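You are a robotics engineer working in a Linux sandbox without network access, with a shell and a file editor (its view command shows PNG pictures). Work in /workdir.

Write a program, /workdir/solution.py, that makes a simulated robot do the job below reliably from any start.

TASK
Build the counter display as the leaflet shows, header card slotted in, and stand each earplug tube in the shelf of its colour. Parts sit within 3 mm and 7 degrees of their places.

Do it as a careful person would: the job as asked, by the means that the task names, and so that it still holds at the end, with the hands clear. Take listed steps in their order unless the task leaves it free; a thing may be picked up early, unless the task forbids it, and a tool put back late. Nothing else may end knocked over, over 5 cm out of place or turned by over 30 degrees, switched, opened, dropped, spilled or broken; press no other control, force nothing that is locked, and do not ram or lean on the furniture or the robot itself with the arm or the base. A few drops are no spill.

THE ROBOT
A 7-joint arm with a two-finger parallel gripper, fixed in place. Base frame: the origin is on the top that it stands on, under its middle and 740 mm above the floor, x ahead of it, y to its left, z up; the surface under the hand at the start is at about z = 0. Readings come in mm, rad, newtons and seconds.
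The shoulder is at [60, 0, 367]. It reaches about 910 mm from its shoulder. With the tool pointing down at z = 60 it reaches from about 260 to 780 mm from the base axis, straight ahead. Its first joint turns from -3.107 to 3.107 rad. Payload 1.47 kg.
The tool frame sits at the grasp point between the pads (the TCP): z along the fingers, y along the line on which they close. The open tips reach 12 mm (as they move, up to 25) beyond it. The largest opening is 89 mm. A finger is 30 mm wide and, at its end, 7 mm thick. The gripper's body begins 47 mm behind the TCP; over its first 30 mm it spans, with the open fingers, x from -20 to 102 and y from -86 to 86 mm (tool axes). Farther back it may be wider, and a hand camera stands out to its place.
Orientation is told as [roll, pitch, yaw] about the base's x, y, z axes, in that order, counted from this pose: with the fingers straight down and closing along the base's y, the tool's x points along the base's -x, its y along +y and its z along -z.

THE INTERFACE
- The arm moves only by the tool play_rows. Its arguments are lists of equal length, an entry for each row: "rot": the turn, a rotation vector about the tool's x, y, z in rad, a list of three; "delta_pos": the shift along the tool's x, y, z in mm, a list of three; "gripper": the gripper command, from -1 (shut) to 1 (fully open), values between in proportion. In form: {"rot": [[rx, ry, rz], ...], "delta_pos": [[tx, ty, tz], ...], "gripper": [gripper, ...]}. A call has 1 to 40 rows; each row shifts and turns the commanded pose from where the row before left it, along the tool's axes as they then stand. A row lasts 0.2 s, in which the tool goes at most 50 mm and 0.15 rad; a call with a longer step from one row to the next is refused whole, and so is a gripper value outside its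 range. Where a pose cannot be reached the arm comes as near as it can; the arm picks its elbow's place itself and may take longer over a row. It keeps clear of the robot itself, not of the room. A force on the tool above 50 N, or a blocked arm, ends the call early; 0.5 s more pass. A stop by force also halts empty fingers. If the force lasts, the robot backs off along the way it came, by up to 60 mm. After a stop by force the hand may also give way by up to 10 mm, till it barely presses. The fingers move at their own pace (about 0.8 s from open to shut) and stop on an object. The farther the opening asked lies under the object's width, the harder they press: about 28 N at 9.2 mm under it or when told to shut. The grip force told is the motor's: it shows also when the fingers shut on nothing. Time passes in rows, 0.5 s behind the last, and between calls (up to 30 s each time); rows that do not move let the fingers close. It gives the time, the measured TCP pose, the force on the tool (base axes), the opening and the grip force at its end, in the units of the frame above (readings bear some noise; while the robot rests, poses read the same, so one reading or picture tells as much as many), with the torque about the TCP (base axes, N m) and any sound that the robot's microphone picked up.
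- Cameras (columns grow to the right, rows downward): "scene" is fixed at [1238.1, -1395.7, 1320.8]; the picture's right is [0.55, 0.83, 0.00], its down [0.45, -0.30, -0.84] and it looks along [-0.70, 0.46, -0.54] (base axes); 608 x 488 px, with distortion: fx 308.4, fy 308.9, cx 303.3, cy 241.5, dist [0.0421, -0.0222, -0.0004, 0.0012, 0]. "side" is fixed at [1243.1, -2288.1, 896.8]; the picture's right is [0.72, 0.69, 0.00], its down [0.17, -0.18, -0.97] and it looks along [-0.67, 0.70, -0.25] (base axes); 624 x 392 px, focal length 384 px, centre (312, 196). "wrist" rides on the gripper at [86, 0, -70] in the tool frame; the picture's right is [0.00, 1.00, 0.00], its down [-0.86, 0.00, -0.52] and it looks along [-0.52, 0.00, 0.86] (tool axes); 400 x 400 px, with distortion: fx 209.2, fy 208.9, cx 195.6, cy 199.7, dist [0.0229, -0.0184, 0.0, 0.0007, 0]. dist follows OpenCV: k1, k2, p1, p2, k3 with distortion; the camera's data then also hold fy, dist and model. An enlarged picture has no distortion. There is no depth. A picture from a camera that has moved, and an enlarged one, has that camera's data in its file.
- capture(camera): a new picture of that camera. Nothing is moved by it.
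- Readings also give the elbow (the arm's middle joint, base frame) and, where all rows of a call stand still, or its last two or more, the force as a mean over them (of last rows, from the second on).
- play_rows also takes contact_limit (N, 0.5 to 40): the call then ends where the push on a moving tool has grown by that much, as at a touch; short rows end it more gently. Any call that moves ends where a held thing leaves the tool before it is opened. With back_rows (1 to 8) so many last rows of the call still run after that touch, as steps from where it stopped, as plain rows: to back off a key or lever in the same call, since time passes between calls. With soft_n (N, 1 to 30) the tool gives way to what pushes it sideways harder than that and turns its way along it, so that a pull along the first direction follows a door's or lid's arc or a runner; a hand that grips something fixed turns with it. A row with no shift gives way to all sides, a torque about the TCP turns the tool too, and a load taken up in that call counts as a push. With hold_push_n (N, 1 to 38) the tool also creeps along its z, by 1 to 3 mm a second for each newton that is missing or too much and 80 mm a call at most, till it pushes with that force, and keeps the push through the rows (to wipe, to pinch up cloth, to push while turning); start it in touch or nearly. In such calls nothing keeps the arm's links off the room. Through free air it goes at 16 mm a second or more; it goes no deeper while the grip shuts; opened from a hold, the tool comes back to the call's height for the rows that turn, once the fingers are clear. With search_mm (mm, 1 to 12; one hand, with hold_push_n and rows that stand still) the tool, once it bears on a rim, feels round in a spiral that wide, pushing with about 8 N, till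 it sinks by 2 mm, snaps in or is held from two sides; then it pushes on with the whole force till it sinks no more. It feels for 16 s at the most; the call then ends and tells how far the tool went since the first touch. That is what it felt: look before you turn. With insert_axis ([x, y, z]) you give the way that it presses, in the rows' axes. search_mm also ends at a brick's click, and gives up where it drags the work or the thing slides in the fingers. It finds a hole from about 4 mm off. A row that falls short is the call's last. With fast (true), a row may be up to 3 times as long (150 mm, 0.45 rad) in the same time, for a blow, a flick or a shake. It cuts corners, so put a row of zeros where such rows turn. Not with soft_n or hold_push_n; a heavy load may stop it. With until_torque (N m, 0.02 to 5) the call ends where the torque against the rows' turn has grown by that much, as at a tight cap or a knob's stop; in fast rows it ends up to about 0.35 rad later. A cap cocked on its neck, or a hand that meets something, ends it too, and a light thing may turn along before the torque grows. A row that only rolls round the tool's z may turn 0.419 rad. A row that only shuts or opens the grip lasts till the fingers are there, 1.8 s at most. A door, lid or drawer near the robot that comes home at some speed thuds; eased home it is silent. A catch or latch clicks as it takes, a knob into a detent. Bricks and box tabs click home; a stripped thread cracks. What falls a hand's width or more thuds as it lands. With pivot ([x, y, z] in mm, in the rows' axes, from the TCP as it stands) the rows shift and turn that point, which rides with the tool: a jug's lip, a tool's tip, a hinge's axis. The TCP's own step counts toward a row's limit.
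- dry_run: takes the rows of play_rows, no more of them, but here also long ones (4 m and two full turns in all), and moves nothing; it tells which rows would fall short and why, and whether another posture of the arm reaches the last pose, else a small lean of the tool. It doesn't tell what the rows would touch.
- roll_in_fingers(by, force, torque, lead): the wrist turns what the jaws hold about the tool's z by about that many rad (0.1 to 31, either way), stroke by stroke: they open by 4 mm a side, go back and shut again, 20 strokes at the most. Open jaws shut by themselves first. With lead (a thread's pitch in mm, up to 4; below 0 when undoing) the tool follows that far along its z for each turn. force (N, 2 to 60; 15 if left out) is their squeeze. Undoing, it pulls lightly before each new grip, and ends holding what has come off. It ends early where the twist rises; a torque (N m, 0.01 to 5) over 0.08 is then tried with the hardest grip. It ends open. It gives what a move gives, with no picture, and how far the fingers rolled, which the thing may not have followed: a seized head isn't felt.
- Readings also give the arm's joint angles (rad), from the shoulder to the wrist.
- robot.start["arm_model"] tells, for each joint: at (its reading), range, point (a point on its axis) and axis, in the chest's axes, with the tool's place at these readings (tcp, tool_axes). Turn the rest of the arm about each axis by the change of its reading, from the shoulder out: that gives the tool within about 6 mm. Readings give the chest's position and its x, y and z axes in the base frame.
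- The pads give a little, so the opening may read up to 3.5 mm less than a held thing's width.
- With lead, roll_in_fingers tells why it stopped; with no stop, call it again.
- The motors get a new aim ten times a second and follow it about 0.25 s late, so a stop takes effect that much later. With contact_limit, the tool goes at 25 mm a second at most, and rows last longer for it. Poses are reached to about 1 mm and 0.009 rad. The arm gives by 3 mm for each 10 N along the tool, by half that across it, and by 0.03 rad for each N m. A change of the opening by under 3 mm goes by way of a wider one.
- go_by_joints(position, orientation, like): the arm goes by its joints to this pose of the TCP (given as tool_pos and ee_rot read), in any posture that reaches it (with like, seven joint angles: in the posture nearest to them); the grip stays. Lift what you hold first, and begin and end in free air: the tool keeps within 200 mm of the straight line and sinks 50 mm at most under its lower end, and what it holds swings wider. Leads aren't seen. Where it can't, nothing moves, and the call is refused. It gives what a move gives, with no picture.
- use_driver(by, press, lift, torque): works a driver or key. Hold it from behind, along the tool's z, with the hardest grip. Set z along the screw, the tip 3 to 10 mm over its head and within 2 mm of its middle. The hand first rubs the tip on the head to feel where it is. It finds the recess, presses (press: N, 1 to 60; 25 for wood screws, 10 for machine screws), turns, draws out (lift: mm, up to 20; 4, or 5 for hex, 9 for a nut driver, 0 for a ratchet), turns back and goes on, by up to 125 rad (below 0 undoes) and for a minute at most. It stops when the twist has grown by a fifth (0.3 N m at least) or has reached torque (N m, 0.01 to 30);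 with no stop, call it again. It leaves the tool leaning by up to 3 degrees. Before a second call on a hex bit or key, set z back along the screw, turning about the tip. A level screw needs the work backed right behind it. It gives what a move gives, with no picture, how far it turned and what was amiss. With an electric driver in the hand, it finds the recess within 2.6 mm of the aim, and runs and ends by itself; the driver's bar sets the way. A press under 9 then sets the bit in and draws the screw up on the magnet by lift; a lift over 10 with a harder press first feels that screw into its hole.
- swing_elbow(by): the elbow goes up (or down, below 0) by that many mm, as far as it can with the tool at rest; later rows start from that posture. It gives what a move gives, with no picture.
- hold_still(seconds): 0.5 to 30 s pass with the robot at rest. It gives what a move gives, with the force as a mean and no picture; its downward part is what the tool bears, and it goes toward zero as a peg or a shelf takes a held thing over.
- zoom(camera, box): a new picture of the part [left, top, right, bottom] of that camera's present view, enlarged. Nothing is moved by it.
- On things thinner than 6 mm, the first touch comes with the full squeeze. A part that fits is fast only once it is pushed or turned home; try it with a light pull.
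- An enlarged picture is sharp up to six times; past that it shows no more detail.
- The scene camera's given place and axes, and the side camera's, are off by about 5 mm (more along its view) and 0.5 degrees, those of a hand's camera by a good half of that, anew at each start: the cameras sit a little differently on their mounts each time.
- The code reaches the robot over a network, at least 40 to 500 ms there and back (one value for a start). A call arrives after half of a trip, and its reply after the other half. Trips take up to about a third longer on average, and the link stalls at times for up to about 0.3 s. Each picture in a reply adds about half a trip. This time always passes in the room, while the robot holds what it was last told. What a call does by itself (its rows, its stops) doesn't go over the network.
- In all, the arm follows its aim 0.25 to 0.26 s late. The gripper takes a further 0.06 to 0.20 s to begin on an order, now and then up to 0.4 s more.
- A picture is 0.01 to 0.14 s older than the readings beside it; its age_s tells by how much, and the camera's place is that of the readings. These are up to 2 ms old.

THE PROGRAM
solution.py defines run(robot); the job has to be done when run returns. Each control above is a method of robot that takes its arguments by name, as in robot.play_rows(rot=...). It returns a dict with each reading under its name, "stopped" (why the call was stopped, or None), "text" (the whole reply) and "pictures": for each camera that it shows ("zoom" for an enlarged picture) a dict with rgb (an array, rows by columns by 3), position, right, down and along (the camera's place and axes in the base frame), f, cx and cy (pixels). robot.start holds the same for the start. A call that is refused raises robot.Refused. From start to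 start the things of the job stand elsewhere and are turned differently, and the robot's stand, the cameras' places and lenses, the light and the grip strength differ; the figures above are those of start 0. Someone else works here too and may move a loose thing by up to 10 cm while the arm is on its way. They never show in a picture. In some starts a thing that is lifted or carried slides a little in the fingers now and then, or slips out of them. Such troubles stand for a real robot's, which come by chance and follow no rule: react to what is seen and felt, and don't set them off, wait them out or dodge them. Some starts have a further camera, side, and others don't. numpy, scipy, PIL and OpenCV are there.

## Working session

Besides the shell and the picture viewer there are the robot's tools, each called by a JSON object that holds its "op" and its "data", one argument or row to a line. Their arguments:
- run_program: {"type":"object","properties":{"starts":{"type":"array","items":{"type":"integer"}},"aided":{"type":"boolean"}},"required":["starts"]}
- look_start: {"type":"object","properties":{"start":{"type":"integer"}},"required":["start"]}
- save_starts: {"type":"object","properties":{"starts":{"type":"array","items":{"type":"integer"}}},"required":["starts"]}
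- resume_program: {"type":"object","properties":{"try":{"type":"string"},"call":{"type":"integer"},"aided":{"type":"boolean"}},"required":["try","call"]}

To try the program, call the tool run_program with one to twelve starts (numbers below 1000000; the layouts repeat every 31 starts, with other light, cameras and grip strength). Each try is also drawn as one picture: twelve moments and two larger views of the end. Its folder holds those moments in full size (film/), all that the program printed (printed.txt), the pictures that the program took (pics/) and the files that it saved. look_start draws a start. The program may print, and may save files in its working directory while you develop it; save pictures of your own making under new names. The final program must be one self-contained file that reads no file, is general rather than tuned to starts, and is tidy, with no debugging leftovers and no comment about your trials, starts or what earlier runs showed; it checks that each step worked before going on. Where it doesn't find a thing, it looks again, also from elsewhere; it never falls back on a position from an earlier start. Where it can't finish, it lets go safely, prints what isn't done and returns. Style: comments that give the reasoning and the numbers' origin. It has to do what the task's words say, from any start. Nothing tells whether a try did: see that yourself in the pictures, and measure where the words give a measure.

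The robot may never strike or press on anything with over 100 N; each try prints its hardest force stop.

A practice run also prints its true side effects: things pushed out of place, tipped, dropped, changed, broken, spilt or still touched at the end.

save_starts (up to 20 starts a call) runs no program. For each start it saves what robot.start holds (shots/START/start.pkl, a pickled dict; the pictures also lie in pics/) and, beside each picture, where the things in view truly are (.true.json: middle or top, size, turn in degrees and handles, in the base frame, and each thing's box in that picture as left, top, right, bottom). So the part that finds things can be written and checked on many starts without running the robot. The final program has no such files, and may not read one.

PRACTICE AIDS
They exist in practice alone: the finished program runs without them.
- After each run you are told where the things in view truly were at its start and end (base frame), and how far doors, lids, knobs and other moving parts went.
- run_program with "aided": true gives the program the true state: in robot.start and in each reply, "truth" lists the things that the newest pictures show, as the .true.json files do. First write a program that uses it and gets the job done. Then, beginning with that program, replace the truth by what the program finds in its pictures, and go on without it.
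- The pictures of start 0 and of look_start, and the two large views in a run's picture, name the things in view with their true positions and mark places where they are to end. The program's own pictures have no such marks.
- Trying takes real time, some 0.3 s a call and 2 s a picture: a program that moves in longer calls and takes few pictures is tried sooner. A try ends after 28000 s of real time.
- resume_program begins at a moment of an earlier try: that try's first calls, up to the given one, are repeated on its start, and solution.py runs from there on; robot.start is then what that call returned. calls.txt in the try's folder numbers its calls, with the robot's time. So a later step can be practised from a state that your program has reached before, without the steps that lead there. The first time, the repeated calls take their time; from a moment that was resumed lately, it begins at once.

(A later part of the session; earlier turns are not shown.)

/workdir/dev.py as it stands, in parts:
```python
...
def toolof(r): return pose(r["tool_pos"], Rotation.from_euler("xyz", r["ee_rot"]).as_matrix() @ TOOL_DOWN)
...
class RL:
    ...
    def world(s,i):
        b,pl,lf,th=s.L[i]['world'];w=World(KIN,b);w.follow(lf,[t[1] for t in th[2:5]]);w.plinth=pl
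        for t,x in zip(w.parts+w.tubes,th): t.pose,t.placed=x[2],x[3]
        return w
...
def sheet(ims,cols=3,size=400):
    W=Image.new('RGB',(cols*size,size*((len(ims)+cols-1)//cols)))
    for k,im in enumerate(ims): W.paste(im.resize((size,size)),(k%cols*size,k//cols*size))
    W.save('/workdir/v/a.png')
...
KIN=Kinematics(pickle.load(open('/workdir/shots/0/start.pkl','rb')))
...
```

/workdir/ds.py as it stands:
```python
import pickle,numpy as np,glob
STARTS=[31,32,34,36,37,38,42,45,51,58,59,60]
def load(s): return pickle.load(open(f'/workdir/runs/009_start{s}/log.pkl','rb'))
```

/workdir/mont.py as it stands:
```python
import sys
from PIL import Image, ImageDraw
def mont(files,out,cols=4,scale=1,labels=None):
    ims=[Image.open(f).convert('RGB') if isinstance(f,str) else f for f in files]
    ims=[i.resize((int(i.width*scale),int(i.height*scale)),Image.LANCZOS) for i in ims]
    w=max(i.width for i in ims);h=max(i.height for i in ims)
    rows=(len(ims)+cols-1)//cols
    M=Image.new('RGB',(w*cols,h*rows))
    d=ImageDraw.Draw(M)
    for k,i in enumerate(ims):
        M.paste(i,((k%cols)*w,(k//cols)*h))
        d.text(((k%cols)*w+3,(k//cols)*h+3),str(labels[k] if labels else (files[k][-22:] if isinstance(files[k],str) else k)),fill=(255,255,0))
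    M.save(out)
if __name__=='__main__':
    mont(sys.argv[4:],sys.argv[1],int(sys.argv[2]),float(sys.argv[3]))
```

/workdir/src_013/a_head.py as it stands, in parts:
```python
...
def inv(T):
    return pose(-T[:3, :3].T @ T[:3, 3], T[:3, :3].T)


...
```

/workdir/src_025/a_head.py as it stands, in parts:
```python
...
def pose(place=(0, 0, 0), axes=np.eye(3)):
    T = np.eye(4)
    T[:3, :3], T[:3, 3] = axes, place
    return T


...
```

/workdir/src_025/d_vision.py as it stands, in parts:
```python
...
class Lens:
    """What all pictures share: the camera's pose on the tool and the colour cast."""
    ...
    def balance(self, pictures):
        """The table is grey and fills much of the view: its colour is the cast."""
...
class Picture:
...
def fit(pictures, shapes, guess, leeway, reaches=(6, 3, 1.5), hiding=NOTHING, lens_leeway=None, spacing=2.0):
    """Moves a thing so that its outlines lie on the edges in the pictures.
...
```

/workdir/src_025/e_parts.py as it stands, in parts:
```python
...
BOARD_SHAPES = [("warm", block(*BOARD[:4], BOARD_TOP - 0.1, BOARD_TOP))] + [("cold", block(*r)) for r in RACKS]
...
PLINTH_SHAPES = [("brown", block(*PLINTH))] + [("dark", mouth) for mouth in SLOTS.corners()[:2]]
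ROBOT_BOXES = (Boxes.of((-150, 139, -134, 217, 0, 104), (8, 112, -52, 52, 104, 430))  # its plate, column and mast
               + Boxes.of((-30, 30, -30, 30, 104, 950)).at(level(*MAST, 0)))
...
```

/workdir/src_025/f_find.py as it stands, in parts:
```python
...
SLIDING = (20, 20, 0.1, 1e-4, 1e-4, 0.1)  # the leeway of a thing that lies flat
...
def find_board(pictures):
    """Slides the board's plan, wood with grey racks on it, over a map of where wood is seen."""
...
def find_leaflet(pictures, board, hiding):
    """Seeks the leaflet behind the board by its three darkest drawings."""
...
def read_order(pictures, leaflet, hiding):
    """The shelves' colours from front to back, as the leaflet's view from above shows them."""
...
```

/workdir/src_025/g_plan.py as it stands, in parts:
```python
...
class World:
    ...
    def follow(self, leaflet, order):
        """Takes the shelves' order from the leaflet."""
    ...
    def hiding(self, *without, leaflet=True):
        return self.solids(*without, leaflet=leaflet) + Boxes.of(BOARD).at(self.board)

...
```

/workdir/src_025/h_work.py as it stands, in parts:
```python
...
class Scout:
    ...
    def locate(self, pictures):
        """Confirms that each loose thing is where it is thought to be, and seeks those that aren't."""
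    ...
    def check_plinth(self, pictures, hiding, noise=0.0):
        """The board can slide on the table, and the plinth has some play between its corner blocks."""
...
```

View /workdir/runs/027_start223/film.png

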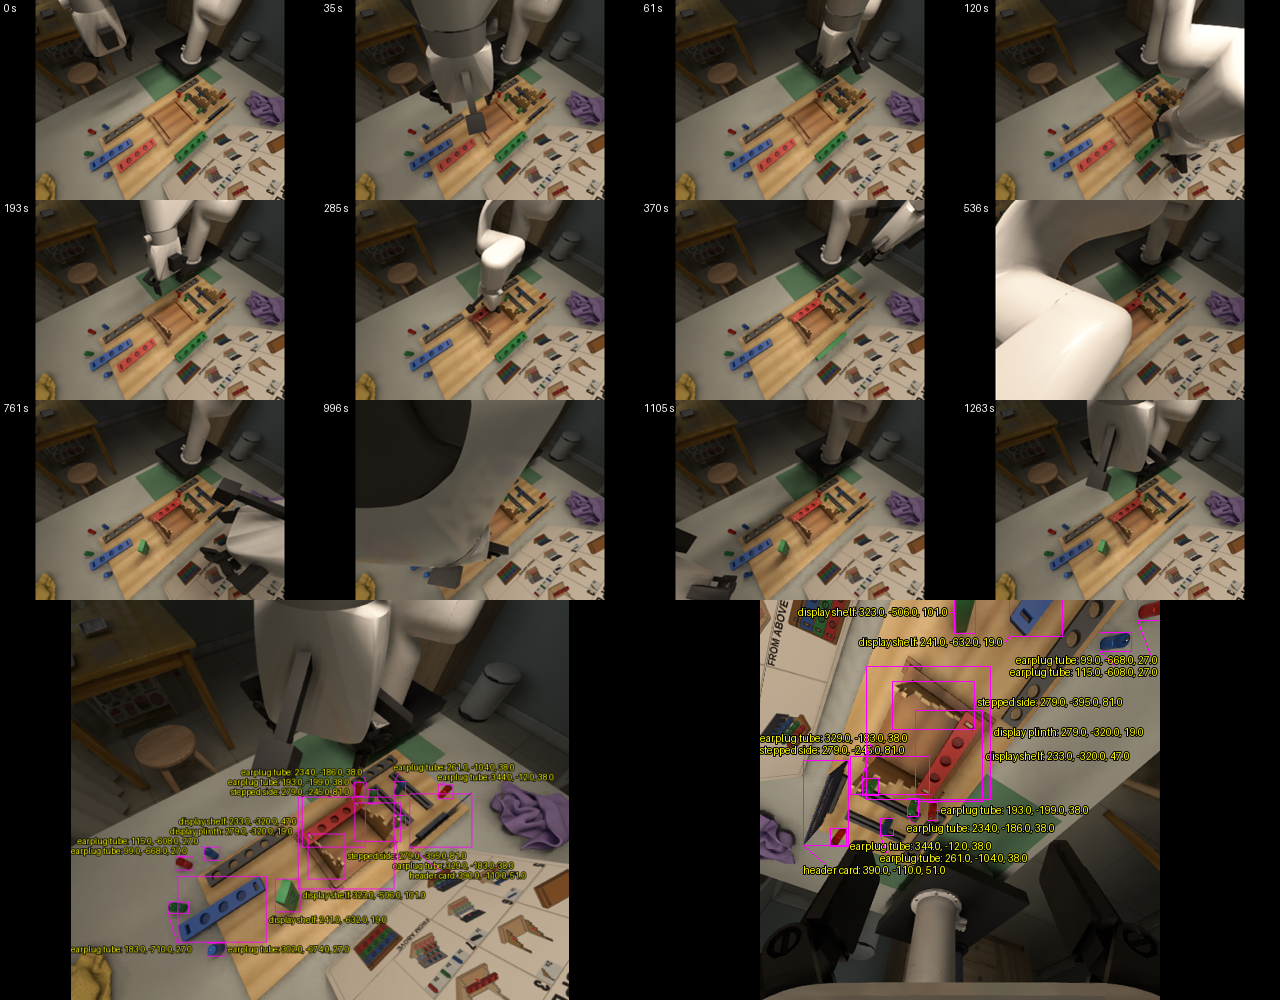

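```bash
cd /workdir; ls runs/027_start223/pics | wc -l; ls runs/027_start223/pics | grep png | tr '\n' ' ' | sed 's/_zoom.png//g' | cut -c1-900; echo; sed -n 1,3p runs/027_start223/calls.txt | cut -c1-200; cat src/h_work.py
```

```text
294
000_scene.png 000_wrist.png 010 014 017 022 026 030 033 037 042 046 049 056 061 065 068 074 079 083 100 111 113 128 138 140 146 157 167 169 176 188 191 194 199 202 206 209 213 218 223 228 235 245 248 258 261 264 267 271 281 284 287 292 297 302 309 320 324 334 337 341 346 349 353 356 359 365 369 374 378 382 385 389 392 396 399 402 408 411 415 419 422 425 429 432 436 439 442 447 450 455 459 462 466 470 473 478 481 484 489 493 498 503 506 509 513 516 520 523 526 531 535 539 543 546 549 552 555 559 563 566 571 574 578 582 586 590 594 597 601 604 607 612 616 622 626 629 632 636 639 643 646 649 655 658 662 

1 1.3 s play_rows
2 2.8 s play_rows
3 5.4 s go_by_joints
# ---------------------------------------------------------------------------
# Moving about and looking
# ---------------------------------------------------------------------------
ALOFT = 280.0  # above the leaflet, which is the tallest thing; a move by the joints may sink by 50 mm


class Scout:
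    """Takes the hand from place to place and keeps the world up to date from what it sees."""

    def __init__(self, robot):
        self.robot, self.arm = robot, Arm(robot)
        self.raw = robot.start["pictures"]["wrist"]
        self.lens = Lens(self.raw, self.arm.tool)
        self.world, self.surveys = None, 0
        self.held, self.hold = None, None  # the thing in the fingers, and how it sits there

    def moving_boxes(self):
        """The hand and what it holds, in the tool's frame, with room for that to slide by 15 mm."""
        boxes = hand_boxes(self.arm.opening)
        for slide in (0, 15) if self.held else ():
            boxes += self.held.boxes.at(pose(slide * EZ) @ inv(self.hold.tool))
        return boxes

    def obstacles(self):
        """Before the board is known, anything may stand on the table."""
        return self.world.solids(self.held) + self.world.floor if self.world else ROBOT_BOXES + TABLE.grown(200)

    def ghosts(self):
        """A lost part may still be about where it was."""
        parts = self.world.parts if self.world else ()
        return sum((part.boxes.at(part.last) for part in parts if part.pose is None and part.last is not None), NOTHING)

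    def room(self, tools, enough):
        """How far the hand and its load stay from everything, for each of the tool's poses."""
        return self.moving_boxes().clearance(tools, self.obstacles(), enough)

    def ladder(self, T, q):
        """Poses and postures above this one, as far up as the way is free; the high ones lie nearer mid-reach."""
        heights = np.array([0, 25, 55, 90, 140, 200])
        inward = unit(T[:3, 3] * [1, 1, 0]) * np.clip(480 - np.hypot(*T[:2, 3]), -100, 100) / 400
        rungs = np.array([shifted(T, h * EZ + max(0, h - 90) * inward) for h in heights])
        postures = np.tile(q, (len(rungs), 1))
        reached = self.arm.kinematics.solve(rungs, postures, np.arange(len(rungs)), WITHOUT_SWING)
        room = self.room(rungs, 2.5)
        free = np.logical_and.accumulate(reached & (room > room[0] - 1.5) | (heights == 0))
        return heights[free], rungs[free], postures[free]

    def travel(self, target):
        """Straight up, over by the joints and straight down, no higher than is needed to pass everything by 15 mm."""
        arm, kinematics = self.arm, self.arm.kinematics
        (goal,), (reached,) = kinematics.inverse(target)
        if not reached:
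            raise NoWay("a pose is out of reach")
        moving, obstacles, most = self.moving_boxes(), self.obstacles() + self.ghosts(), 1.0
        (rises, up, starts), (falls, down, ends) = self.ladder(arm.aim, arm.joints), self.ladder(target, goal)
        for pair in sorted(np.ndindex(len(up), len(down)), key=lambda pair: rises[pair[0]] + falls[pair[1]]):
            a, b = starts[pair[0]], ends[pair[1]]
            way = kinematics.forward(np.linspace(a, b, 3 + int(np.abs(b - a).max() / 0.03)))[0]
            if (room := moving.clearance(way, obstacles, 15).min()) > most:
                most, (i, j) = room, pair
            if most >= 15:
                break
        if most == 1.0:
            if arm.aim[2, 3] > ALOFT:
                raise NoWay("there is no free way")
            self.rise()
            return self.travel(target)
        if i:
            arm.glide(*up[1:i + 1])
        try:  # short stretches keep the arm's own way close to the one that was checked
            stretches = int(np.ceil(np.abs((ends[j] - arm.joints) / STRETCH).max()))
            for q in np.linspace(arm.joints, ends[j], 1 + stretches)[1:-1]:
                arm.jump(kinematics.forward(q[None])[0][0], q)
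        except NoWay:  # high up, the arm may as well choose its own way
            if min(arm.aim[2, 3], down[j, 2, 3]) < ALOFT + 50:
                raise
        arm.jump(down[j], ends[j])
        if j:
            arm.glide(*down[j - 1::-1])

    def rise(self):
        """Out of an awkward posture: as far up as the arm gets, and then into an easy one above everything."""
        arm = self.arm
        arm.move(raised(arm.aim, max(0, ALOFT + 20 - arm.aim[2, 3])), step=5, contact_limit=10)
        bearing = np.arctan2(arm.aim[1, 3], arm.aim[0, 3])
        easy = level(0, 0, bearing) @ pose((450, 0, 350), tool_axes(0))
        arm.jump(easy, arm.kinematics.inverse(easy)[0][0])

    def picture(self, around=None):
        """The wrist camera's whole view or, enlarged, the part around some points."""
        self.arm.play([], rest=1)  # a picture may be older than the last move
        size = np.array(self.raw["rgb"].shape[1::-1])
        low, high = np.zeros(2), size
        if around is not None:
            local = apply(inv(self.arm.tool @ self.lens.mount), around)
            pixels = local[:, :2] / np.maximum(local[:, 2:], 1) * self.raw["f"] + [self.raw["cx"], self.raw["cy"]]
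            pixels = np.clip(pixels, 0, size)
            width = np.clip(np.ptp(pixels, axis=0).max() + 50, 100, size.min())
            low = np.clip((pixels.min(0) + pixels.max(0) - width) / 2, 0, size - width)
            high = low + width
        reply = self.robot.zoom(camera="wrist", box=[int(v) for v in (*low, *high)])
        return Picture(reply["pictures"]["zoom"], self.lens, self.arm.tool, self.arm.opening)

    def view(self, camera, target, headings=None, around=None):
        """A picture of the target from about the given place, or None if the hand can't get there."""
        headings = np.arange(16) * np.pi / 8 if headings is None else headings
        axes = np.array([tool_axes(heading, tilt) for heading in headings for tilt in np.arange(-0.3, 1.01, 0.13)])
        outward = unit(camera * [1, 1, 0]) * np.sign(480 - np.hypot(*camera[:2]))
        obstacles = self.obstacles() + self.ghosts() + ROBOT_BOXES.grown(10)
        for shift in range(0, 200, 30):  # towards mid-reach, till the arm gets there
            tools = np.array([pose(camera + shift * outward - R @ self.lens.mount[:3, 3], R) for R in axes])
            # The fingers fill the lower part of the picture, so the target is put above its middle.
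            seen = unit(np.array([apply(inv(tool @ self.lens.mount), target) for tool in tools]))
            off = np.arccos(np.clip(seen @ unit(np.array([0, -0.25, 1])), -1, 1))
            q, reached = self.arm.kinematics.inverse(tools)
            free = self.moving_boxes().clearance(tools, obstacles, 18) >= 18
            cost = np.where(reached & free & (off < 0.35) & (q[:, 3] > 0.6) & (q[:, 3] < 3.05),
                            3 * off + np.abs(q[:, 2]) + 0.15 * np.abs(q - self.arm.joints).sum(1), np.inf)
            if cost.min() < np.inf:
                try:
                    self.travel(tools[cost.argmin()])
                    return self.picture(around)
                except NoWay:
                    continue
        return None

    def views(self, board, pairs, **options):
        """Pictures for pairs of a camera's place and a target in the board's frame."""
        pictures = [self.view(apply(board, camera), apply(board, target), **options) for camera, target in pairs]
        return [picture for picture in pictures if picture]

    def overview(self, board, shift=0.0):
        """Two rows of places above the board, from which everything is seen from several sides."""
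        places = ((330, -170), (330, 70), (140, 70), (140, -170), (-60, -170), (-60, 70), (-260, 70), (-220, -60))
        return self.views(board, [((x + shift, y + shift / 2, 390), (0.95 * x, 0.5 * y - 20, 0)) for x, y in places])

    def get_bearings(self):
        """Finds the board, measures the camera's mounting on it, reads the leaflet and finds the loose things."""
        self.arm.open_to(FULL_OPENING)
        self.arm.move(shifted(self.arm.aim, max(0, 400 - self.arm.aim[2, 3]) * EZ))
        pictures, board = [], None
        for bearings in ((0.7, 0.0, -0.7), (-1.4, -0.35, 0.35, 1.4), (2.1, -2.1)):
            for bearing in bearings:
                outlook = pose((60 + 330 * np.cos(bearing), 330 * np.sin(bearing), 400), tool_axes(bearing, 0.5))
                try:
                    self.travel(outlook)
                except NoWay:  # the arm may start with its elbow far out; rows leave the elbow to the arm
                    self.arm.move(outlook)
                pictures.append(self.picture())
            self.lens.balance(pictures)
            board = find_board(pictures)
            if board is not None:
                break
        else:
            raise Failed("the board was not found")
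        self.world = world = World(self.arm.kinematics, board)
        pictures += self.overview(board)
        # The mounting error turns with the hand, so views of the plinth from four sides show it.
        close = []
        for heading in np.arange(-1, 3) * np.pi / 2:
            close += self.views(board, [((20 + 90 * np.cos(heading), -50 + 70 * np.sin(heading), 300), (20, -60, 20))],
                                headings=turn_of(board)[2] + heading + np.array([-0.3, 0, 0.3]),
                                around=apply(board, block(-130, 170, -140, 90, 11, 27)))
        world.board = world.plinth = fit(pictures + close, BOARD_SHAPES + PLINTH_SHAPES, board, SLIDING, (10, 5, 3, 2),
                                         ROBOT_BOXES, (4, 4, 6, 0.008, 0.008, 0.008), 4).pose
        self.check_plinth(close, world.hiding())
        for shift in (50, -50, None):
            hiding = world.hiding(leaflet=False)
            leaflet = find_leaflet(pictures, world.board, hiding)
            order = leaflet is not None and read_order(pictures, leaflet, hiding)
            if order:
                world.follow(leaflet, order)
                return self.locate(pictures)
            if shift:
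                pictures += self.views(world.board, [((x + shift, -40, 330), (x, 230, 70)) for x in (-90, 90)])
        raise Failed("the leaflet could not be read")

    def survey(self):
        """Looks everything over anew, each time from somewhat other places."""
        self.surveys += 1
        self.arm.open_to(FULL_OPENING)
        pictures = self.overview(self.world.board, (45, 0, -45)[self.surveys % 3])
        if len(pictures) < 3:
            raise Failed("the hand can't get over the board")
        self.check_plinth(pictures, self.world.hiding(), 2.5)
        self.locate(pictures)

    def locate(self, pictures):
        """Confirms that each loose thing is where it is thought to be, and seeks those that aren't."""
        world = self.world
        for thing in world.loose():
            if not still_there(pictures, thing, world.hiding(thing)):
                thing.lose()
        lost = [plate for plate in world.sides + [world.card] if plate.pose is None]
        for plate in lost:
            plate.pose = self.find_plate(plate, pictures)
        loose = [thing for thing in world.shelves + world.tubes if thing.pose is None]
        space = grid(np.arange(-480, 520, 7.0), np.arange(-330, 290, 7.0), np.arange(6, 150, 8.0)).reshape(-1, 3)
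        search = ColourSearch(pictures, world.hiding(), apply(world.board, space))
        for drawing in DRAWINGS[:2] + [STEP_DRAWINGS]:
            search.explain(apply(world.leaflet, drawing))
        for thing in world.shelves + world.tubes + [world.card]:
            if thing.pose is not None:
                search.explain(apply(thing.pose, thing.corners), COLOURS.index(thing.colour.replace("navy", "blue")))
        for thing in loose:
            thing.pose = search.find(thing, world.match)
        for thing in lost + loose:
            if thing.pose is not None and (thing.pose[2, 2] < 0.9999 or thing.last is not None):
                self.look_closely(thing)

    def find_plate(self, plate, pictures):
        """Seeks a side or the card by its edges: where it was or may stand, toppled from there, and lying near by."""
        world, random = self.world, np.random.default_rng(self.surveys)
        hiding = world.hiding()
        for other in world.sides:  # so that one side isn't taken for the other
            hiding += NOTHING if other.pose is None else other.boxes.at(other.pose).grown(6)
        search = EdgeSearch(pictures, plate, hiding)
        search.ignore((world.hiding() + SLOTS.at(world.board)).corners())
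        votes = [2 * picture.feature(plate.colour) - 1 for picture in pictures]

        def off_colour(poses):  # the right colour all over counts as much as 300 mm of edge, which a true match has
            points = placed(poses, plate.inside[::3])
            return -300 * agreement(seen_values(pictures, search.covers, votes, points)).mean(1)

        standing = (plate.last, *world.holders(plate), *world.seats(plate)[0])
        fits = [search.best(tipped(plate, T, 4, 0.2, random), 4.0) for T in standing]
        for spread in (18, 40):
            fits.append(search.best(tipped(plate, plate.last, spread, 1.5, random), 7.0, penalty=off_colour))
        for spread in (50, 110):
            fits.append(search.best(tumbled(plate, spread, random), 7.0, penalty=off_colour))
        if not (fits := [seen for seen in fits if plausible(search, seen)]):
            return None
        T = max(fits, key=lambda seen: seen.score).pose
        turned_round = plate is world.card and T[:3, 0] @ plate.last[:3, 0] < 0
        return T @ pose(axes=turn(EZ * np.pi * turned_round))  # the card topples without turning round

    def look_closely(self, thing):
        """For a thing that leans or has fallen: its exact pose, and on which side its cap or its holes are."""
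        middle, height = apply(thing.pose, thing.marks.mean(0)), 150 + np.ptp(thing.corners, axis=0).max() / 2
        pictures = [self.view(middle + (*offset, height), middle, around=apply(thing.pose, thing.corners))
                    for offset in circle(75, 3)]
        if pictures := [picture for picture in pictures if picture]:
            search = EdgeSearch(pictures, thing, self.world.hiding(thing))
            fits = [self.world.match(search, T, 5.0) for T in thing.lookalikes(thing.pose)]
            seen = max(fits, key=lambda seen: seen.score)
            thing.pose = seen.pose if plausible(search, seen) else None

    def check_plinth(self, pictures, hiding, noise=0.0):
        """The board can slide on the table, and the plinth has some play between its corner blocks."""
        world, leeway = self.world, (3, 3, 0.1, 1e-4, 1e-4, 0.01)
        board = fit(pictures, BOARD_SHAPES, world.board, leeway, (5, 3, 1.5), hiding)
        plinth = fit(pictures, PLINTH_SHAPES, world.plinth, leeway, (5, 3, 1.5), hiding)
        world.shift(board.pose if board.share > 0.5 and gap(board.pose, world.board)[0] > noise + 1 else world.board,
                    plinth.pose if plinth.share > 0.4 and gap(plinth.pose, world.plinth)[0] > noise else world.plinth)
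```

```bash
cd /workdir && cat src/f_find.py | sed -n '/^def seen_values/,$p' | head -190; grep -n "    def match" -A32 src/g_plan.py; grep -n "    def resting" -A22 src/g_plan.py
```

```text
def seen_values(pictures, covers, images, points):
    """Each picture's value at the points, 0 where they are hidden or out of view."""
    values = []
    for picture, cover, image in zip(pictures, covers, images):
        pixels, depth = picture.project(points)
        column, row = (np.clip(pixels[..., i] + 0.5, 0, cover.shape[1 - i] - 1).astype(int) for i in (0, 1))
        seen = (np.abs(pixels[..., 0] - column) < 1) & (np.abs(pixels[..., 1] - row) < 1) & (depth > 15)
        seen &= cover[row, column] > depth - 3
        values.append(image[row, column] * (seen if image.ndim == 2 else seen[..., None]))
    return values


def agreement(values):
    """From -1 to 1: how well the pictures that have a say agree; a lone one counts for little."""
    return sum(values) / (sum(np.abs(v) for v in values) + 1.2)


def find_board(pictures):
    """Slides the board's plan, wood with grey racks on it, over a map of where wood is seen."""
    cell, span = 6.0, np.arange(-1020, 1021, 6.0)
    points = grid(span, span, [BOARD_TOP])[:, :, 0]
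    images = [(2 * p.feature("wood") - 1) * (1 - sum(p.feature(c) for c in COLOURS)) for p in pictures]
    wood = agreement(seen_values(pictures, [p.depths(ROBOT_BOXES) for p in pictures], images, points))
    window, best = grid(*[np.arange(-70, 71) * cell] * 2, [BOARD_TOP - 1])[:, :, 0], (0.0, None)
    for yaw in np.radians(np.arange(-180, 180, 4)):
        local = window @ turn(EZ * yaw)
        edge = Boxes.of(BOARD).distance(local)[..., 0]
        plan = np.where(edge < 0, 1.0, np.where(edge < 30, -2.0, 0.0))
        plan[(Boxes.of(*RACKS).distance(local + 5 * EZ) < 0).any(-1)] = -4.0
        match = cv2.filter2D(wood, -1, plan / np.abs(plan).sum(), borderType=cv2.BORDER_CONSTANT)
        if match.max() > best[0]:
            best = match.max(), level(*points.reshape(-1, 3)[match.argmax(), :2], yaw)
    if best[0] < 0.15:  # a perfect match would give 1
        return None
    board = fit(pictures, BOARD_SHAPES, best[1], SLIDING, (25, 15, 8, 5), ROBOT_BOXES, spacing=6)
    return board.pose if board.share > 0.2 else None


def find_leaflet(pictures, board, hiding):
    """Seeks the leaflet behind the board by its three darkest drawings."""
    inner = np.vstack([d.mean(0) + share * (d[::2] - d.mean(0)) for d in DRAWINGS for share in (0.3, 0.75)])
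    outer = np.vstack([d.mean(0) + 1.35 * (d[::2] - d.mean(0)) for d in DRAWINGS])
    guesses = np.array([board @ level(*g) for g in grid(
        np.arange(-180, 181, 9), np.arange(130, 281, 7), np.arange(-0.24, 0.25, 0.08)).reshape(-1, 3)])
    front = [p for p in pictures if apply(inv(board @ level(0, 175, 0) @ SHEET), p.camera[:3, 3])[2] > 120]
    covers = [p.depths(hiding) for p in front]
    images = [np.clip(4 * (p.light - ndimage.maximum_filter(p.light, 45)) + 1.6, -1, 1) for p in front]

    def paper(points):
        return agreement(seen_values(front, covers, images, placed(guesses, points))).mean(1)

    if not front:
        return None
    guess = guesses[(paper(outer) - paper(inner)).argmax()]
    leaflet = fit(front, [("dark", d) for d in DRAWINGS], guess, SLIDING, (12, 8, 4, 3), hiding, spacing=4)
    return leaflet.pose if leaflet.share > 0.4 else None


def read_order(pictures, leaflet, hiding):
    """The shelves' colours from front to back, as the leaflet's view from above shows them."""
    rows = apply(leaflet @ SHEET, grid(np.arange(68, 135, 4.0), DRAWN_ROWS, [0.0])[:, :, 0])
    images = [np.stack([p.feature(c) for c in COLOURS], -1) for p in pictures]
    counts = sum(seen_values(pictures, [p.depths(hiding) for p in pictures], images, rows)).sum(0)
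    order = [COLOURS[i] for i in counts.argmax(1)]
    return order if len(set(order)) == 3 and (counts.max(1) > 0.6 * counts.sum(1) + 2).all() else None


class ColourSearch:
    """Finds shelves and tubes as the places that show their colour from every direction."""

    def __init__(self, pictures, hiding, space):
        self.pictures, self.hiding = pictures, hiding
        self.covers = [p.depths(hiding) for p in pictures]
        self.votes = []
        for picture in pictures:
            colours = np.stack([picture.feature(c) for c in COLOURS], -1)
            # A pixel of another part's colour has no say: that part may stand in front.
            otherwise = np.where(colours.max(2, keepdims=True) > 0.5, 0, -1)
            self.votes.append(np.where(colours > 0.5, 1, otherwise).astype(np.int8))
        self.space = space[self.score(space).max(1) > 0.2]
        self.random = np.random.default_rng(0)

    def score(self, points, channel=slice(None)):
        return agreement(seen_values(self.pictures, self.covers, [v[..., channel] for v in self.votes], points))

    def explain(self, corners, channel=slice(None)):
        """Colour inside this solid's outline is accounted for and points to nothing else."""
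        for picture, vote in zip(self.pictures, self.votes):
            pixels, depth = picture.project(corners)
            if depth.min() > 15:
                mask = np.zeros(vote.shape[:2], np.uint8)
                cv2.fillConvexPoly(mask, cv2.convexHull(pixels.round().astype(np.int32)), 1)
                mask = cv2.dilate(mask, np.ones((5, 5))) > 0
                vote[mask, channel] = np.minimum(vote[mask, channel], 0)

    def guesses(self, thing):
        """Poses in which the thing would fill a patch of its colour, by a random search; none if there is no patch."""
        channel, count = COLOURS.index(thing.colour), 3000
        seeds = self.space[self.score(self.space, channel) > 0.3]
        if len(seeds) < 3:
            return []
        poses = np.tile(np.eye(4), (count, 1, 1))
        poses[:, :3, :3] = (turn(np.outer(self.random.uniform(0, 2 * np.pi, count), EZ))
                            @ turn(np.outer(self.random.choice(thing.rests, count), EY)))
        poses[:, :3, 3] = self.random.choice(seeds, count)
        for spread in (8, 6, 5, 4, 3, 2, 1.5, 1, 0):
            points = placed(poses, thing.inside)
            scores = np.where(points[..., 2] > 0, self.score(points, channel), -1).mean(1)
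            poses = np.repeat(poses[np.argsort(-scores)[:int(5 + 5 * spread)]], 16, 0)
            noise = self.random.normal(0, 0.6 * spread, (len(poses), 6))
            noise[::16] = 0
            poses[:, :3, :3] = poses[:, :3, :3] @ turn(noise[:, 3:] / np.maximum(thing.sway, 20))
            poses[:, :3, 3] += noise[:, :3]
        if scores.max() <= 0.25:
            return []
        # The patch may be too high, since nothing is seen from below, and cut short by something of its colour.
        return [guess for T in poses[::16] for sunk, along in itertools.product((0, 5, 10), (0, -8, 8, -16, 16))
                for guess in thing.lookalikes(shifted(T, along * T[:3, :3] @ thing.length - sunk * EZ))]

    def find(self, thing, match):
        """The thing's pose or None.  `match` fits its edges; a patch that is something else is passed over."""
        edges = EdgeSearch(self.pictures, thing, self.hiding)
        for _ in range(4):
            if not (guesses := self.guesses(thing)):
                break
            seen = match(edges, guesses, 4.0)
            real = plausible(edges, seen)
            self.explain(apply(seen.pose if real else guesses[0], thing.corners), COLOURS.index(thing.colour))
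            if real:
                return seen.pose
        return None


def tipped(plate, T, spread, most, random):
    """Random poses in which a side or the card has shifted from T and tipped over its lower edge by up to `most`."""
    count = int(2500 * spread * np.sqrt(most))
    foot = np.append(apply(T, plate.marks).mean(0)[:2], apply(T, plate.corners)[:, 2].min())
    tips = np.outer(random.uniform(-most, most, count), unit(np.cross(T[:3, :3] @ plate.normal, EZ)))
    shifts, turns = spread * random.normal(size=(2, count, 3))
    return moved(moved(T, 0, tips, foot), shifts * [1, 1, 0.2], turns * [0.003, 0.003, 0.01], foot)


def tumbled(plate, spread, random, count=100000):
    """Random poses in which a side or the card lies about flat, near where it was last known to be."""
    middle = plate.marks.mean(0)
    faces_up = np.array([pose(axes=turning(plate.normal, way * EZ)) @ pose(-middle) for way in (1, -1)])
    poses = faces_up[random.integers(2, size=count)]
    leans = 0.12 * random.standard_cauchy((count, 1)) * unit(random.normal(size=(count, 3)) * [1, 1, 0])
    for turns in (np.outer(random.uniform(0, 2 * np.pi, count), EZ), leans):
        poses = moved(poses, 0, turns, np.zeros(3))
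    poses[:, :2, 3] += apply(plate.last, middle)[:2] + random.normal(0, spread, (count, 2))
    poses[:, 2, 3] += random.uniform(0, PLINTH_TOP, count) - placed(poses, plate.corners)[..., 2].min(1)
    return poses


def apart(thing, A, B):
    """How far the thing moves from the one pose to the other."""
    return np.linalg.norm(apply(A, thing.marks) - apply(B, thing.marks), axis=1).max()


def plausible(search, seen):
    """What is real shows its edges and its colour, and rests on something without being sunk in it."""
    thing, solids = search.thing, search.hiding + TABLE
    points, middle = apply(seen.pose, thing.edges[:, :3]), apply(seen.pose, thing.marks.mean(0))
    return (seen.share > 0.6 * thing.sure and points[:, 2].min() > -5
            and solids.distance(points).min() < 7 and solids.distance(middle).min() > -2
            and coloured_share(search.pictures, thing, seen.pose, search.hiding) > 0.45)


def still_there(pictures, thing, hiding):
    """Whether its edges and its colour show within 3.5 mm, which is two pixels in a survey's pictures."""
    seen = EdgeSearch(pictures, thing, hiding).best(thing.pose, 2.5, FLAT)
    return (seen.share > thing.faint and apart(thing, seen.pose, thing.pose) < 3.5
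            and coloured_share(pictures, thing, seen.pose, hiding) > 0.5)


def coloured_share(pictures, thing, T, hiding):
    """How much of what should be seen of the thing shows its colour; a plate that is seen edgeways shows none."""
    if isinstance(thing, (Side, Card)):
        pictures = [p for p in pictures if abs(unit(apply(inv(T), p.camera[:3, 3])) @ thing.normal) > 0.2] or pictures
    covers, points = [p.depths(hiding) for p in pictures], apply(T, thing.inside)
    seen = sum(seen_values(pictures, covers, [np.ones(p.light.shape) for p in pictures], points)).sum()
    coloured = sum(seen_values(pictures, covers, [p.feature(thing.colour) for p in pictures], points)).sum()
    return coloured / seen if seen else 1.0


232:    def match(self, search, guesses, reach):
233-        """The pose that fits the edges best; one that rests squarely unless it fits clearly worse."""
234-        def sunk(poses):
235-            depths = self.floor.distance(placed(poses, search.thing.corners[::1 + len(search.thing.corners) // 20]))
236-            return 3 * np.minimum(depths.min((1, 2)) + 2, 0) ** 2
237-
238-        free = search.best(guesses, reach, penalty=sunk)
239-        square = search.best(self.resting(search.thing, free.pose), reach + 2, FLAT)
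240-        # A slight tilt lasts only if something props the thing up.
241-        unpropped = apart(search.thing, free.pose, square.pose) < 10 and (
242-            square.share > free.share or search.thing.boxes.clearance([raised(square.pose, 1)], search.hiding)[0] > -2)
243-        return square if square.score > (0.6 if unpropped else 0.88) * free.score else free
244-
245-    def seat(self, part):
246-        """Where a side, a shelf or the card belongs, by the leaflet."""
247-        if part is self.card:
248-            return self.plinth @ level(0, FORK_Y, 0, SLOT_FLOOR + FORK_FLOOR - NOTCH_TOP)
249-        if part in self.sides:
250-            return self.plinth @ level((SLOT_X, -SLOT_X)[self.sides.index(part)], 0, 0, SLOT_FLOOR)
251-        y, z = STEPS[self.shelves.index(part)]
252-        return self.plinth @ level(0, y, 0, SLOT_FLOOR + z + SHELF_HALF[2])
253-
254-    def seats(self, thing):
255-        """All free poses in which the thing is in its place, and what each costs."""
256-        if thing in self.tubes:
257-            shelf = next(shelf for shelf in self.shelves if shelf.colour == thing.colour)
258-            seats = [shelf.pose @ pose((x, 0, SHELF_HALF[2] - HOLE_DEPTH + TUBE_HALF)) for x in HOLES_X]
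259-        else:
260-            seats = [self.seat(part) for part in (self.sides if thing in self.sides else [thing])]
261-        others = [other.pose for other in self.parts + self.tubes
262-                  if type(other) is type(thing) and other is not thing and other.pose is not None]
263-        free = [seat for seat in seats if all(gap(seat, T)[0] > 15 for T in others)]
264-        seats = np.reshape([thing.alike(seat) for seat in free], (-1, 4, 4))
225:    def resting(self, thing, T):
226-        """The nearest pose in which the thing rests squarely on what is under it."""
227-        middle, T = apply(T, thing.marks.mean(0)), thing.alike(T)[0]
228-        k = np.abs(T[2, :3]).argmax()
229-        T = pose(middle, turning(T[:3, k] * np.sign(T[2, k]), EZ) @ T[:3, :3]) @ pose(-thing.marks.mean(0))
230-        return raised(T, self.height_at(middle) - apply(T, thing.corners)[:, 2].min())
231-
232-    def match(self, search, guesses, reach):
233-        """The pose that fits the edges best; one that rests squarely unless it fits clearly worse."""
234-        def sunk(poses):
235-            depths = self.floor.distance(placed(poses, search.thing.corners[::1 + len(search.thing.corners) // 20]))
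236-            return 3 * np.minimum(depths.min((1, 2)) + 2, 0) ** 2
237-
238-        free = search.best(guesses, reach, penalty=sunk)
239-        square = search.best(self.resting(search.thing, free.pose), reach + 2, FLAT)
240-        # A slight tilt lasts only if something props the thing up.
241-        unpropped = apart(search.thing, free.pose, square.pose) < 10 and (
242-            square.share > free.share or search.thing.boxes.clearance([raised(square.pose, 1)], search.hiding)[0] > -2)
243-        return square if square.score > (0.6 if unpropped else 0.88) * free.score else free
244-
245-    def seat(self, part):
246-        """Where a side, a shelf or the card belongs, by the leaflet."""
247-        if part is self.card:
```

```bash
cd /workdir && cat runs/027_start223/pics/245_zoom.json | cut -c1-700; echo; sed -n '/^class Lens/,/^    def feature/p' src/d_vision.py; awk '$1>=215 && $1<=345' runs/027_start223/calls.txt | grep -n zoom | awk '{print $1,$2}' | tr '\n' ';'
```

```text
{"position": [313.2, -661.4, 130.8], "right": [-0.5632, 0.0022, -0.8264], "down": [-0.4263, 0.8559, 0.2928], "along": [0.7078, 0.5172, -0.4811], "f": 203.8, "cx": 195.7, "cy": 199.5, "age_s": 0.116}

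class Lens:
    """What all pictures share: the camera's pose on the tool and the colour cast."""

    def __init__(self, data, tool):
        axes = Rotation.from_matrix(np.array([data["right"], data["down"], data["along"]]).T).as_matrix()
        self.nominal = inv(tool) @ pose(data["position"], axes)
        self.mount, self.cast = self.nominal, np.zeros(2)

    def balance(self, pictures):
        """The table is grey and fills much of the view: its colour is the cast."""
        chroma = np.concatenate([p.chroma[p.light > 4] for p in pictures])
        for reach in (0.25, 0.12, 0.08, 0.08):
            self.cast = np.median(chroma[np.abs(chroma - self.cast).max(1) < reach], 0)
        for picture in pictures:
            picture.maps.clear()


class Picture:
    def __init__(self, data, lens, tool, opening):
        self.lens, self.tool, self.f = lens, tool, data["f"]
        self.centre = np.array([data["cx"], data["cy"]]) - 0.5  # counted from the first pixel's middle
        self.rgb = cv2.GaussianBlur(data["rgb"].astype(np.float32), (0, 0), 0.6)
        self.light, self.maps = np.log(self.rgb.mean(2) + 5), {}
        self.hand = finger_boxes(opening).at(tool)

    @property
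    def chroma(self):
        logs = np.log(self.rgb + 5)  # the offset keeps the grain of black things from counting as colour
        return logs[..., [0, 2]] - logs[..., 1:2]

    @property
    def camera(self):
        return self.tool @ self.lens.mount

    def project(self, points):
        """Pixels and depths."""
        p = apply(inv(self.camera), points)
        return self.centre + self.f * p[..., :2] / np.maximum(p[..., 2:], 1.0), p[..., 2]

    def feature(self, name):
8:222 485.0;11:225 488.6;14:228 492.5;17:231 497.0;21:235 503.2;26:240 513.8;29:243 518.0;32:246 522.2;37:251 536.1;41:255 542.4;46:260 552.1;52:266 591.2;63:277 612.2;66:280 618.3;76:290 635.3;79:293 640.1;83:297 645.4;87:301 651.8;90:304 655.6;94:308 662.1;97:311 665.8;100:314 670.4;105:319 685.2;109:323 691.2;114:328 700.5;118:332 719.4;121:335 723.0;124:338 727.1;128:342 732.3;131:345 736.2;
```

```bash
cd /workdir && cat > cl.py <<'E'
# offline replay of a clean run's pictures: CL('027_start223')
from dev import *
import json
class CL(Scout):
    def __init__(s,run,nbear=(3,11,15)):
        d=f'/workdir/runs/{run}/pics/';s.d=d
        s.files=sorted(glob.glob(d+'*_zoom.json'))
        s.t=[float(l.split()[1]) for l in open(d+'../calls.txt') if 'zoom' in l]
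        st=pickle.load(open('/workdir/shots/0/start.pkl','rb'));s.lens=Lens(st['pictures']['wrist'],toolof(st))
        s.surveys=0;s.held=None
        a,b,c=nbear;P=[s.pic(i) for i in range(c)];s.lens.balance(P[:a]);board=find_board(P[:a])
        s.world=w=World(KIN,board);close=P[b:c]
        w.board=w.plinth=fit(P,BOARD_SHAPES+PLINTH_SHAPES,board,SLIDING,(10,5,3,2),ROBOT_BOXES,(4,4,6,.008,.008,.008),4).pose
        s.check_plinth(close,w.hiding());hid=w.hiding(leaflet=False);lf=find_leaflet(P[:b],w.board,hid)
        w.follow(lf,read_order(P[:b],lf,hid));s.P=P[:b]
    def look_closely(s,t): pass
    def pic(s,i,op=89):
        j=json.load(open(s.files[i]));j['rgb']=np.array(Image.open(s.files[i][:-4]+'png').convert('RGB'))
        ax=Rotation.from_matrix(np.array([j['right'],j['down'],j['along']]).T).as_matrix()
        p=Picture(j,s.lens,pose(j['position'],ax)@inv(s.lens.nominal),op);p.raw=j['rgb'];return p
    def B(s,T):
        if T is None: return None
        L=inv(s.world.board)@T;return f"{L[:3,3].round(0)} x{L[:3,0].round(2)} z{L[:3,2].round(2)}"
E
cat > t.py <<'E'
from cl import *
c=CL('027_start223');c.locate(c.P);w=c.world
print(w.board[:3,3])
for t in w.shelves+w.tubes: print(t,c.B(t.pose))
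print(' '.join(f"{i}:{t:.0f}:{c.pic(i).f:.0f}" for i,t in enumerate(c.t) if 28<i<100))
pickle.dump((w.board,w.plinth,w.leaflet,[(t.colour,t.pose) for t in w.parts+w.tubes],c.lens.mount,c.lens.cast),open('v/223.pkl','wb'))
E
time python3 t.py; sed -n 70,100p dev.py
```

```text
[ 279.62 -319.59    0.03]
red shelf [225.  31.  18.] x[-1. -0. -0.] z[-0.  0.  1.]
green shelf [ 12. 148.  16.] x[ 1.   -0.01  0.01] z[ 0.01 -0.52 -0.86]
blue shelf [312. -38.  18.] x[-1.    0.07 -0.  ] z[-0.  0.  1.]
blue tube [ 289. -165.   23.] x[0.93 0.36 0.  ] z[-0.  0.  1.]
blue tube [355.  22.  23.] x[-0.91 -0.4  -0.  ] z[-0.  0.  1.]
blue tube [-216.  -19.   34.] x[ 0.77 -0.64  0.  ] z[-0.  0.  1.]
green tube [-137.   51.   34.] x[ 0.34 -0.94  0.  ] z[-0.  0.  1.]
green tube [390. -97.  23.] x[-0.3   0.95 -0.  ] z[-0.  0.  1.]
green tube [-134.  -44.   34.] x[0.4  0.92 0.  ] z[-0.  0.  1.]
red tube [-121.  -85.   34.] x[-0.2  -0.98 -0.  ] z[-0.  0.  1.]
red tube [-308.   65.   34.] x[ 0.45 -0.89  0.  ] z[-0.  0.  1.]
red tube [ 348. -181.   23.] x[ 0.66 -0.75  0.  ] z[-0.  0.  1.]
29:340:204 30:344:204 31:348:204 32:353:204 33:357:204 34:364:204 35:368:204 36:372:204 37:387:388 38:394:396 39:403:391 40:445:305 41:463:204 42:469:204 43:485:204 44:489:204 45:492:204 46:497:204 47:503:204 48:514:204 49:518:204 50:522:204 51:536:389 52:542:392 53:552:393 54:591:302 55:612:204 56:618:204 57:635:204 58:640:204 59:645:204 60:652:204 61:656:204 62:662:204 63:666:204 64:670:204 65:685:636 66:691:642 67:700:650 68:719:204 69:723:204 70:727:204 71:732:204 72:736:204 73:742:204 74:747:204 75:751:204 76:764:683 77:768:631 78:774:650 79:794:204 80:797:204 81:801:204 82:805:204 83:809:204 84:814:204 85:818:204 86:821:204 87:837:689 88:841:631 89:847:650 90:867:204 91:871:204 92:877:204 93:883:204 94:887:204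 95:893:204 96:897:204 97:902:204 98:916:636 99:922:642
        return w
    def held(s,i):
        w=s.world(i);d=s.L[i];return (w.parts+w.tubes)[d['held']],d['tool']@inv(d['hold'])
def sheet(ims,cols=3,size=400):
    W=Image.new('RGB',(cols*size,size*((len(ims)+cols-1)//cols)))
    for k,im in enumerate(ims): W.paste(im.resize((size,size)),(k%cols*size,k//cols*size))
    W.save('/workdir/v/a.png')
def drawe(p,th,Ts,s=1,gain=1.5,cols=((255,255,255),(255,0,255),(255,255,0))):
    im=np.clip(p.rgb*gain,0,255).astype(np.uint8);im=cv2.resize(im,None,fx=s,fy=s,interpolation=cv2.INTER_CUBIC)
    for T,col in zip(Ts,cols):
        e=th.edges;eye=apply(inv(T),p.camera[:3,3])
        f=sum(((eye-e[:,:3])*n).sum(1)>0 for n in (e[:,6:9],e[:,9:12]));e=e[(f>=e[:,12])&(f<=e[:,13])]
        for k in (-.25,.25):
          for u in (p.project(apply(T,e[:,:3]+k*e[:,3:6]*e[:,14:]))[0]+.5)*s-.5:
            u=np.round(u).astype(int)
            if (u>=0).all() and (u<400*s).all(): im[u[1],u[0]]=col
    return Image.fromarray(im)
CEN={'Tube': (0, 0, 3.5), 'Side': (0, 0, 65), 'Card': (0, 0, 40), 'Shelf': (0, 0, 0)}
def terr(d,th,T):
    k=type(th).__name__;tr=[t for t in d['truth'] or [] if k.lower() in t['name']]
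    if not tr: return np.full(3,np.nan),np.nan,np.nan
    c=apply(T,CEN[k]);t=min(tr,key=lambda t:np.linalg.norm(t['centre']-c))
    return c-t['centre'],np.degrees(np.arccos(np.clip(T[2,2],-1,1))),t.get('tilt') or 0
def runs(n): return sorted(d.split('/')[-2] for d in glob.glob(f'/workdir/runs/{n}*/pics.pkl'))
KIN=Kinematics(pickle.load(open('/workdir/shots/0/start.pkl','rb')))
def why(w,th):
    solids=w.solids(th);frames=th.alike(th.pose)
    for H in HOLDS[type(th)]:
        tools=(frames[:,None]@H.tools).reshape(-1,4,4)
        lean=np.arccos(np.clip(-tools[:,2,2],-1,1));tools=tools[lean<1.05];lean=lean[lean<1.05]
        if not len(tools): continue
real	0m29.695s
user	0m28.973s
sys	0m0.432s
```

```bash
cd /workdir && cat > t.py <<'E'
from dev import *
fs=sorted(glob.glob('runs/027_start223/pics/*_zoom.png'))
sheet([Image.fromarray(np.clip(np.array(Image.open(fs[i]).convert('RGB'))*1.4,0,255).astype(np.uint8)) for i in (28,37,40,42,51,54,55,56,57,58,59,60,65,66,67,76)],4,300)
E
python3 t.py
```

```text
(no output)
```

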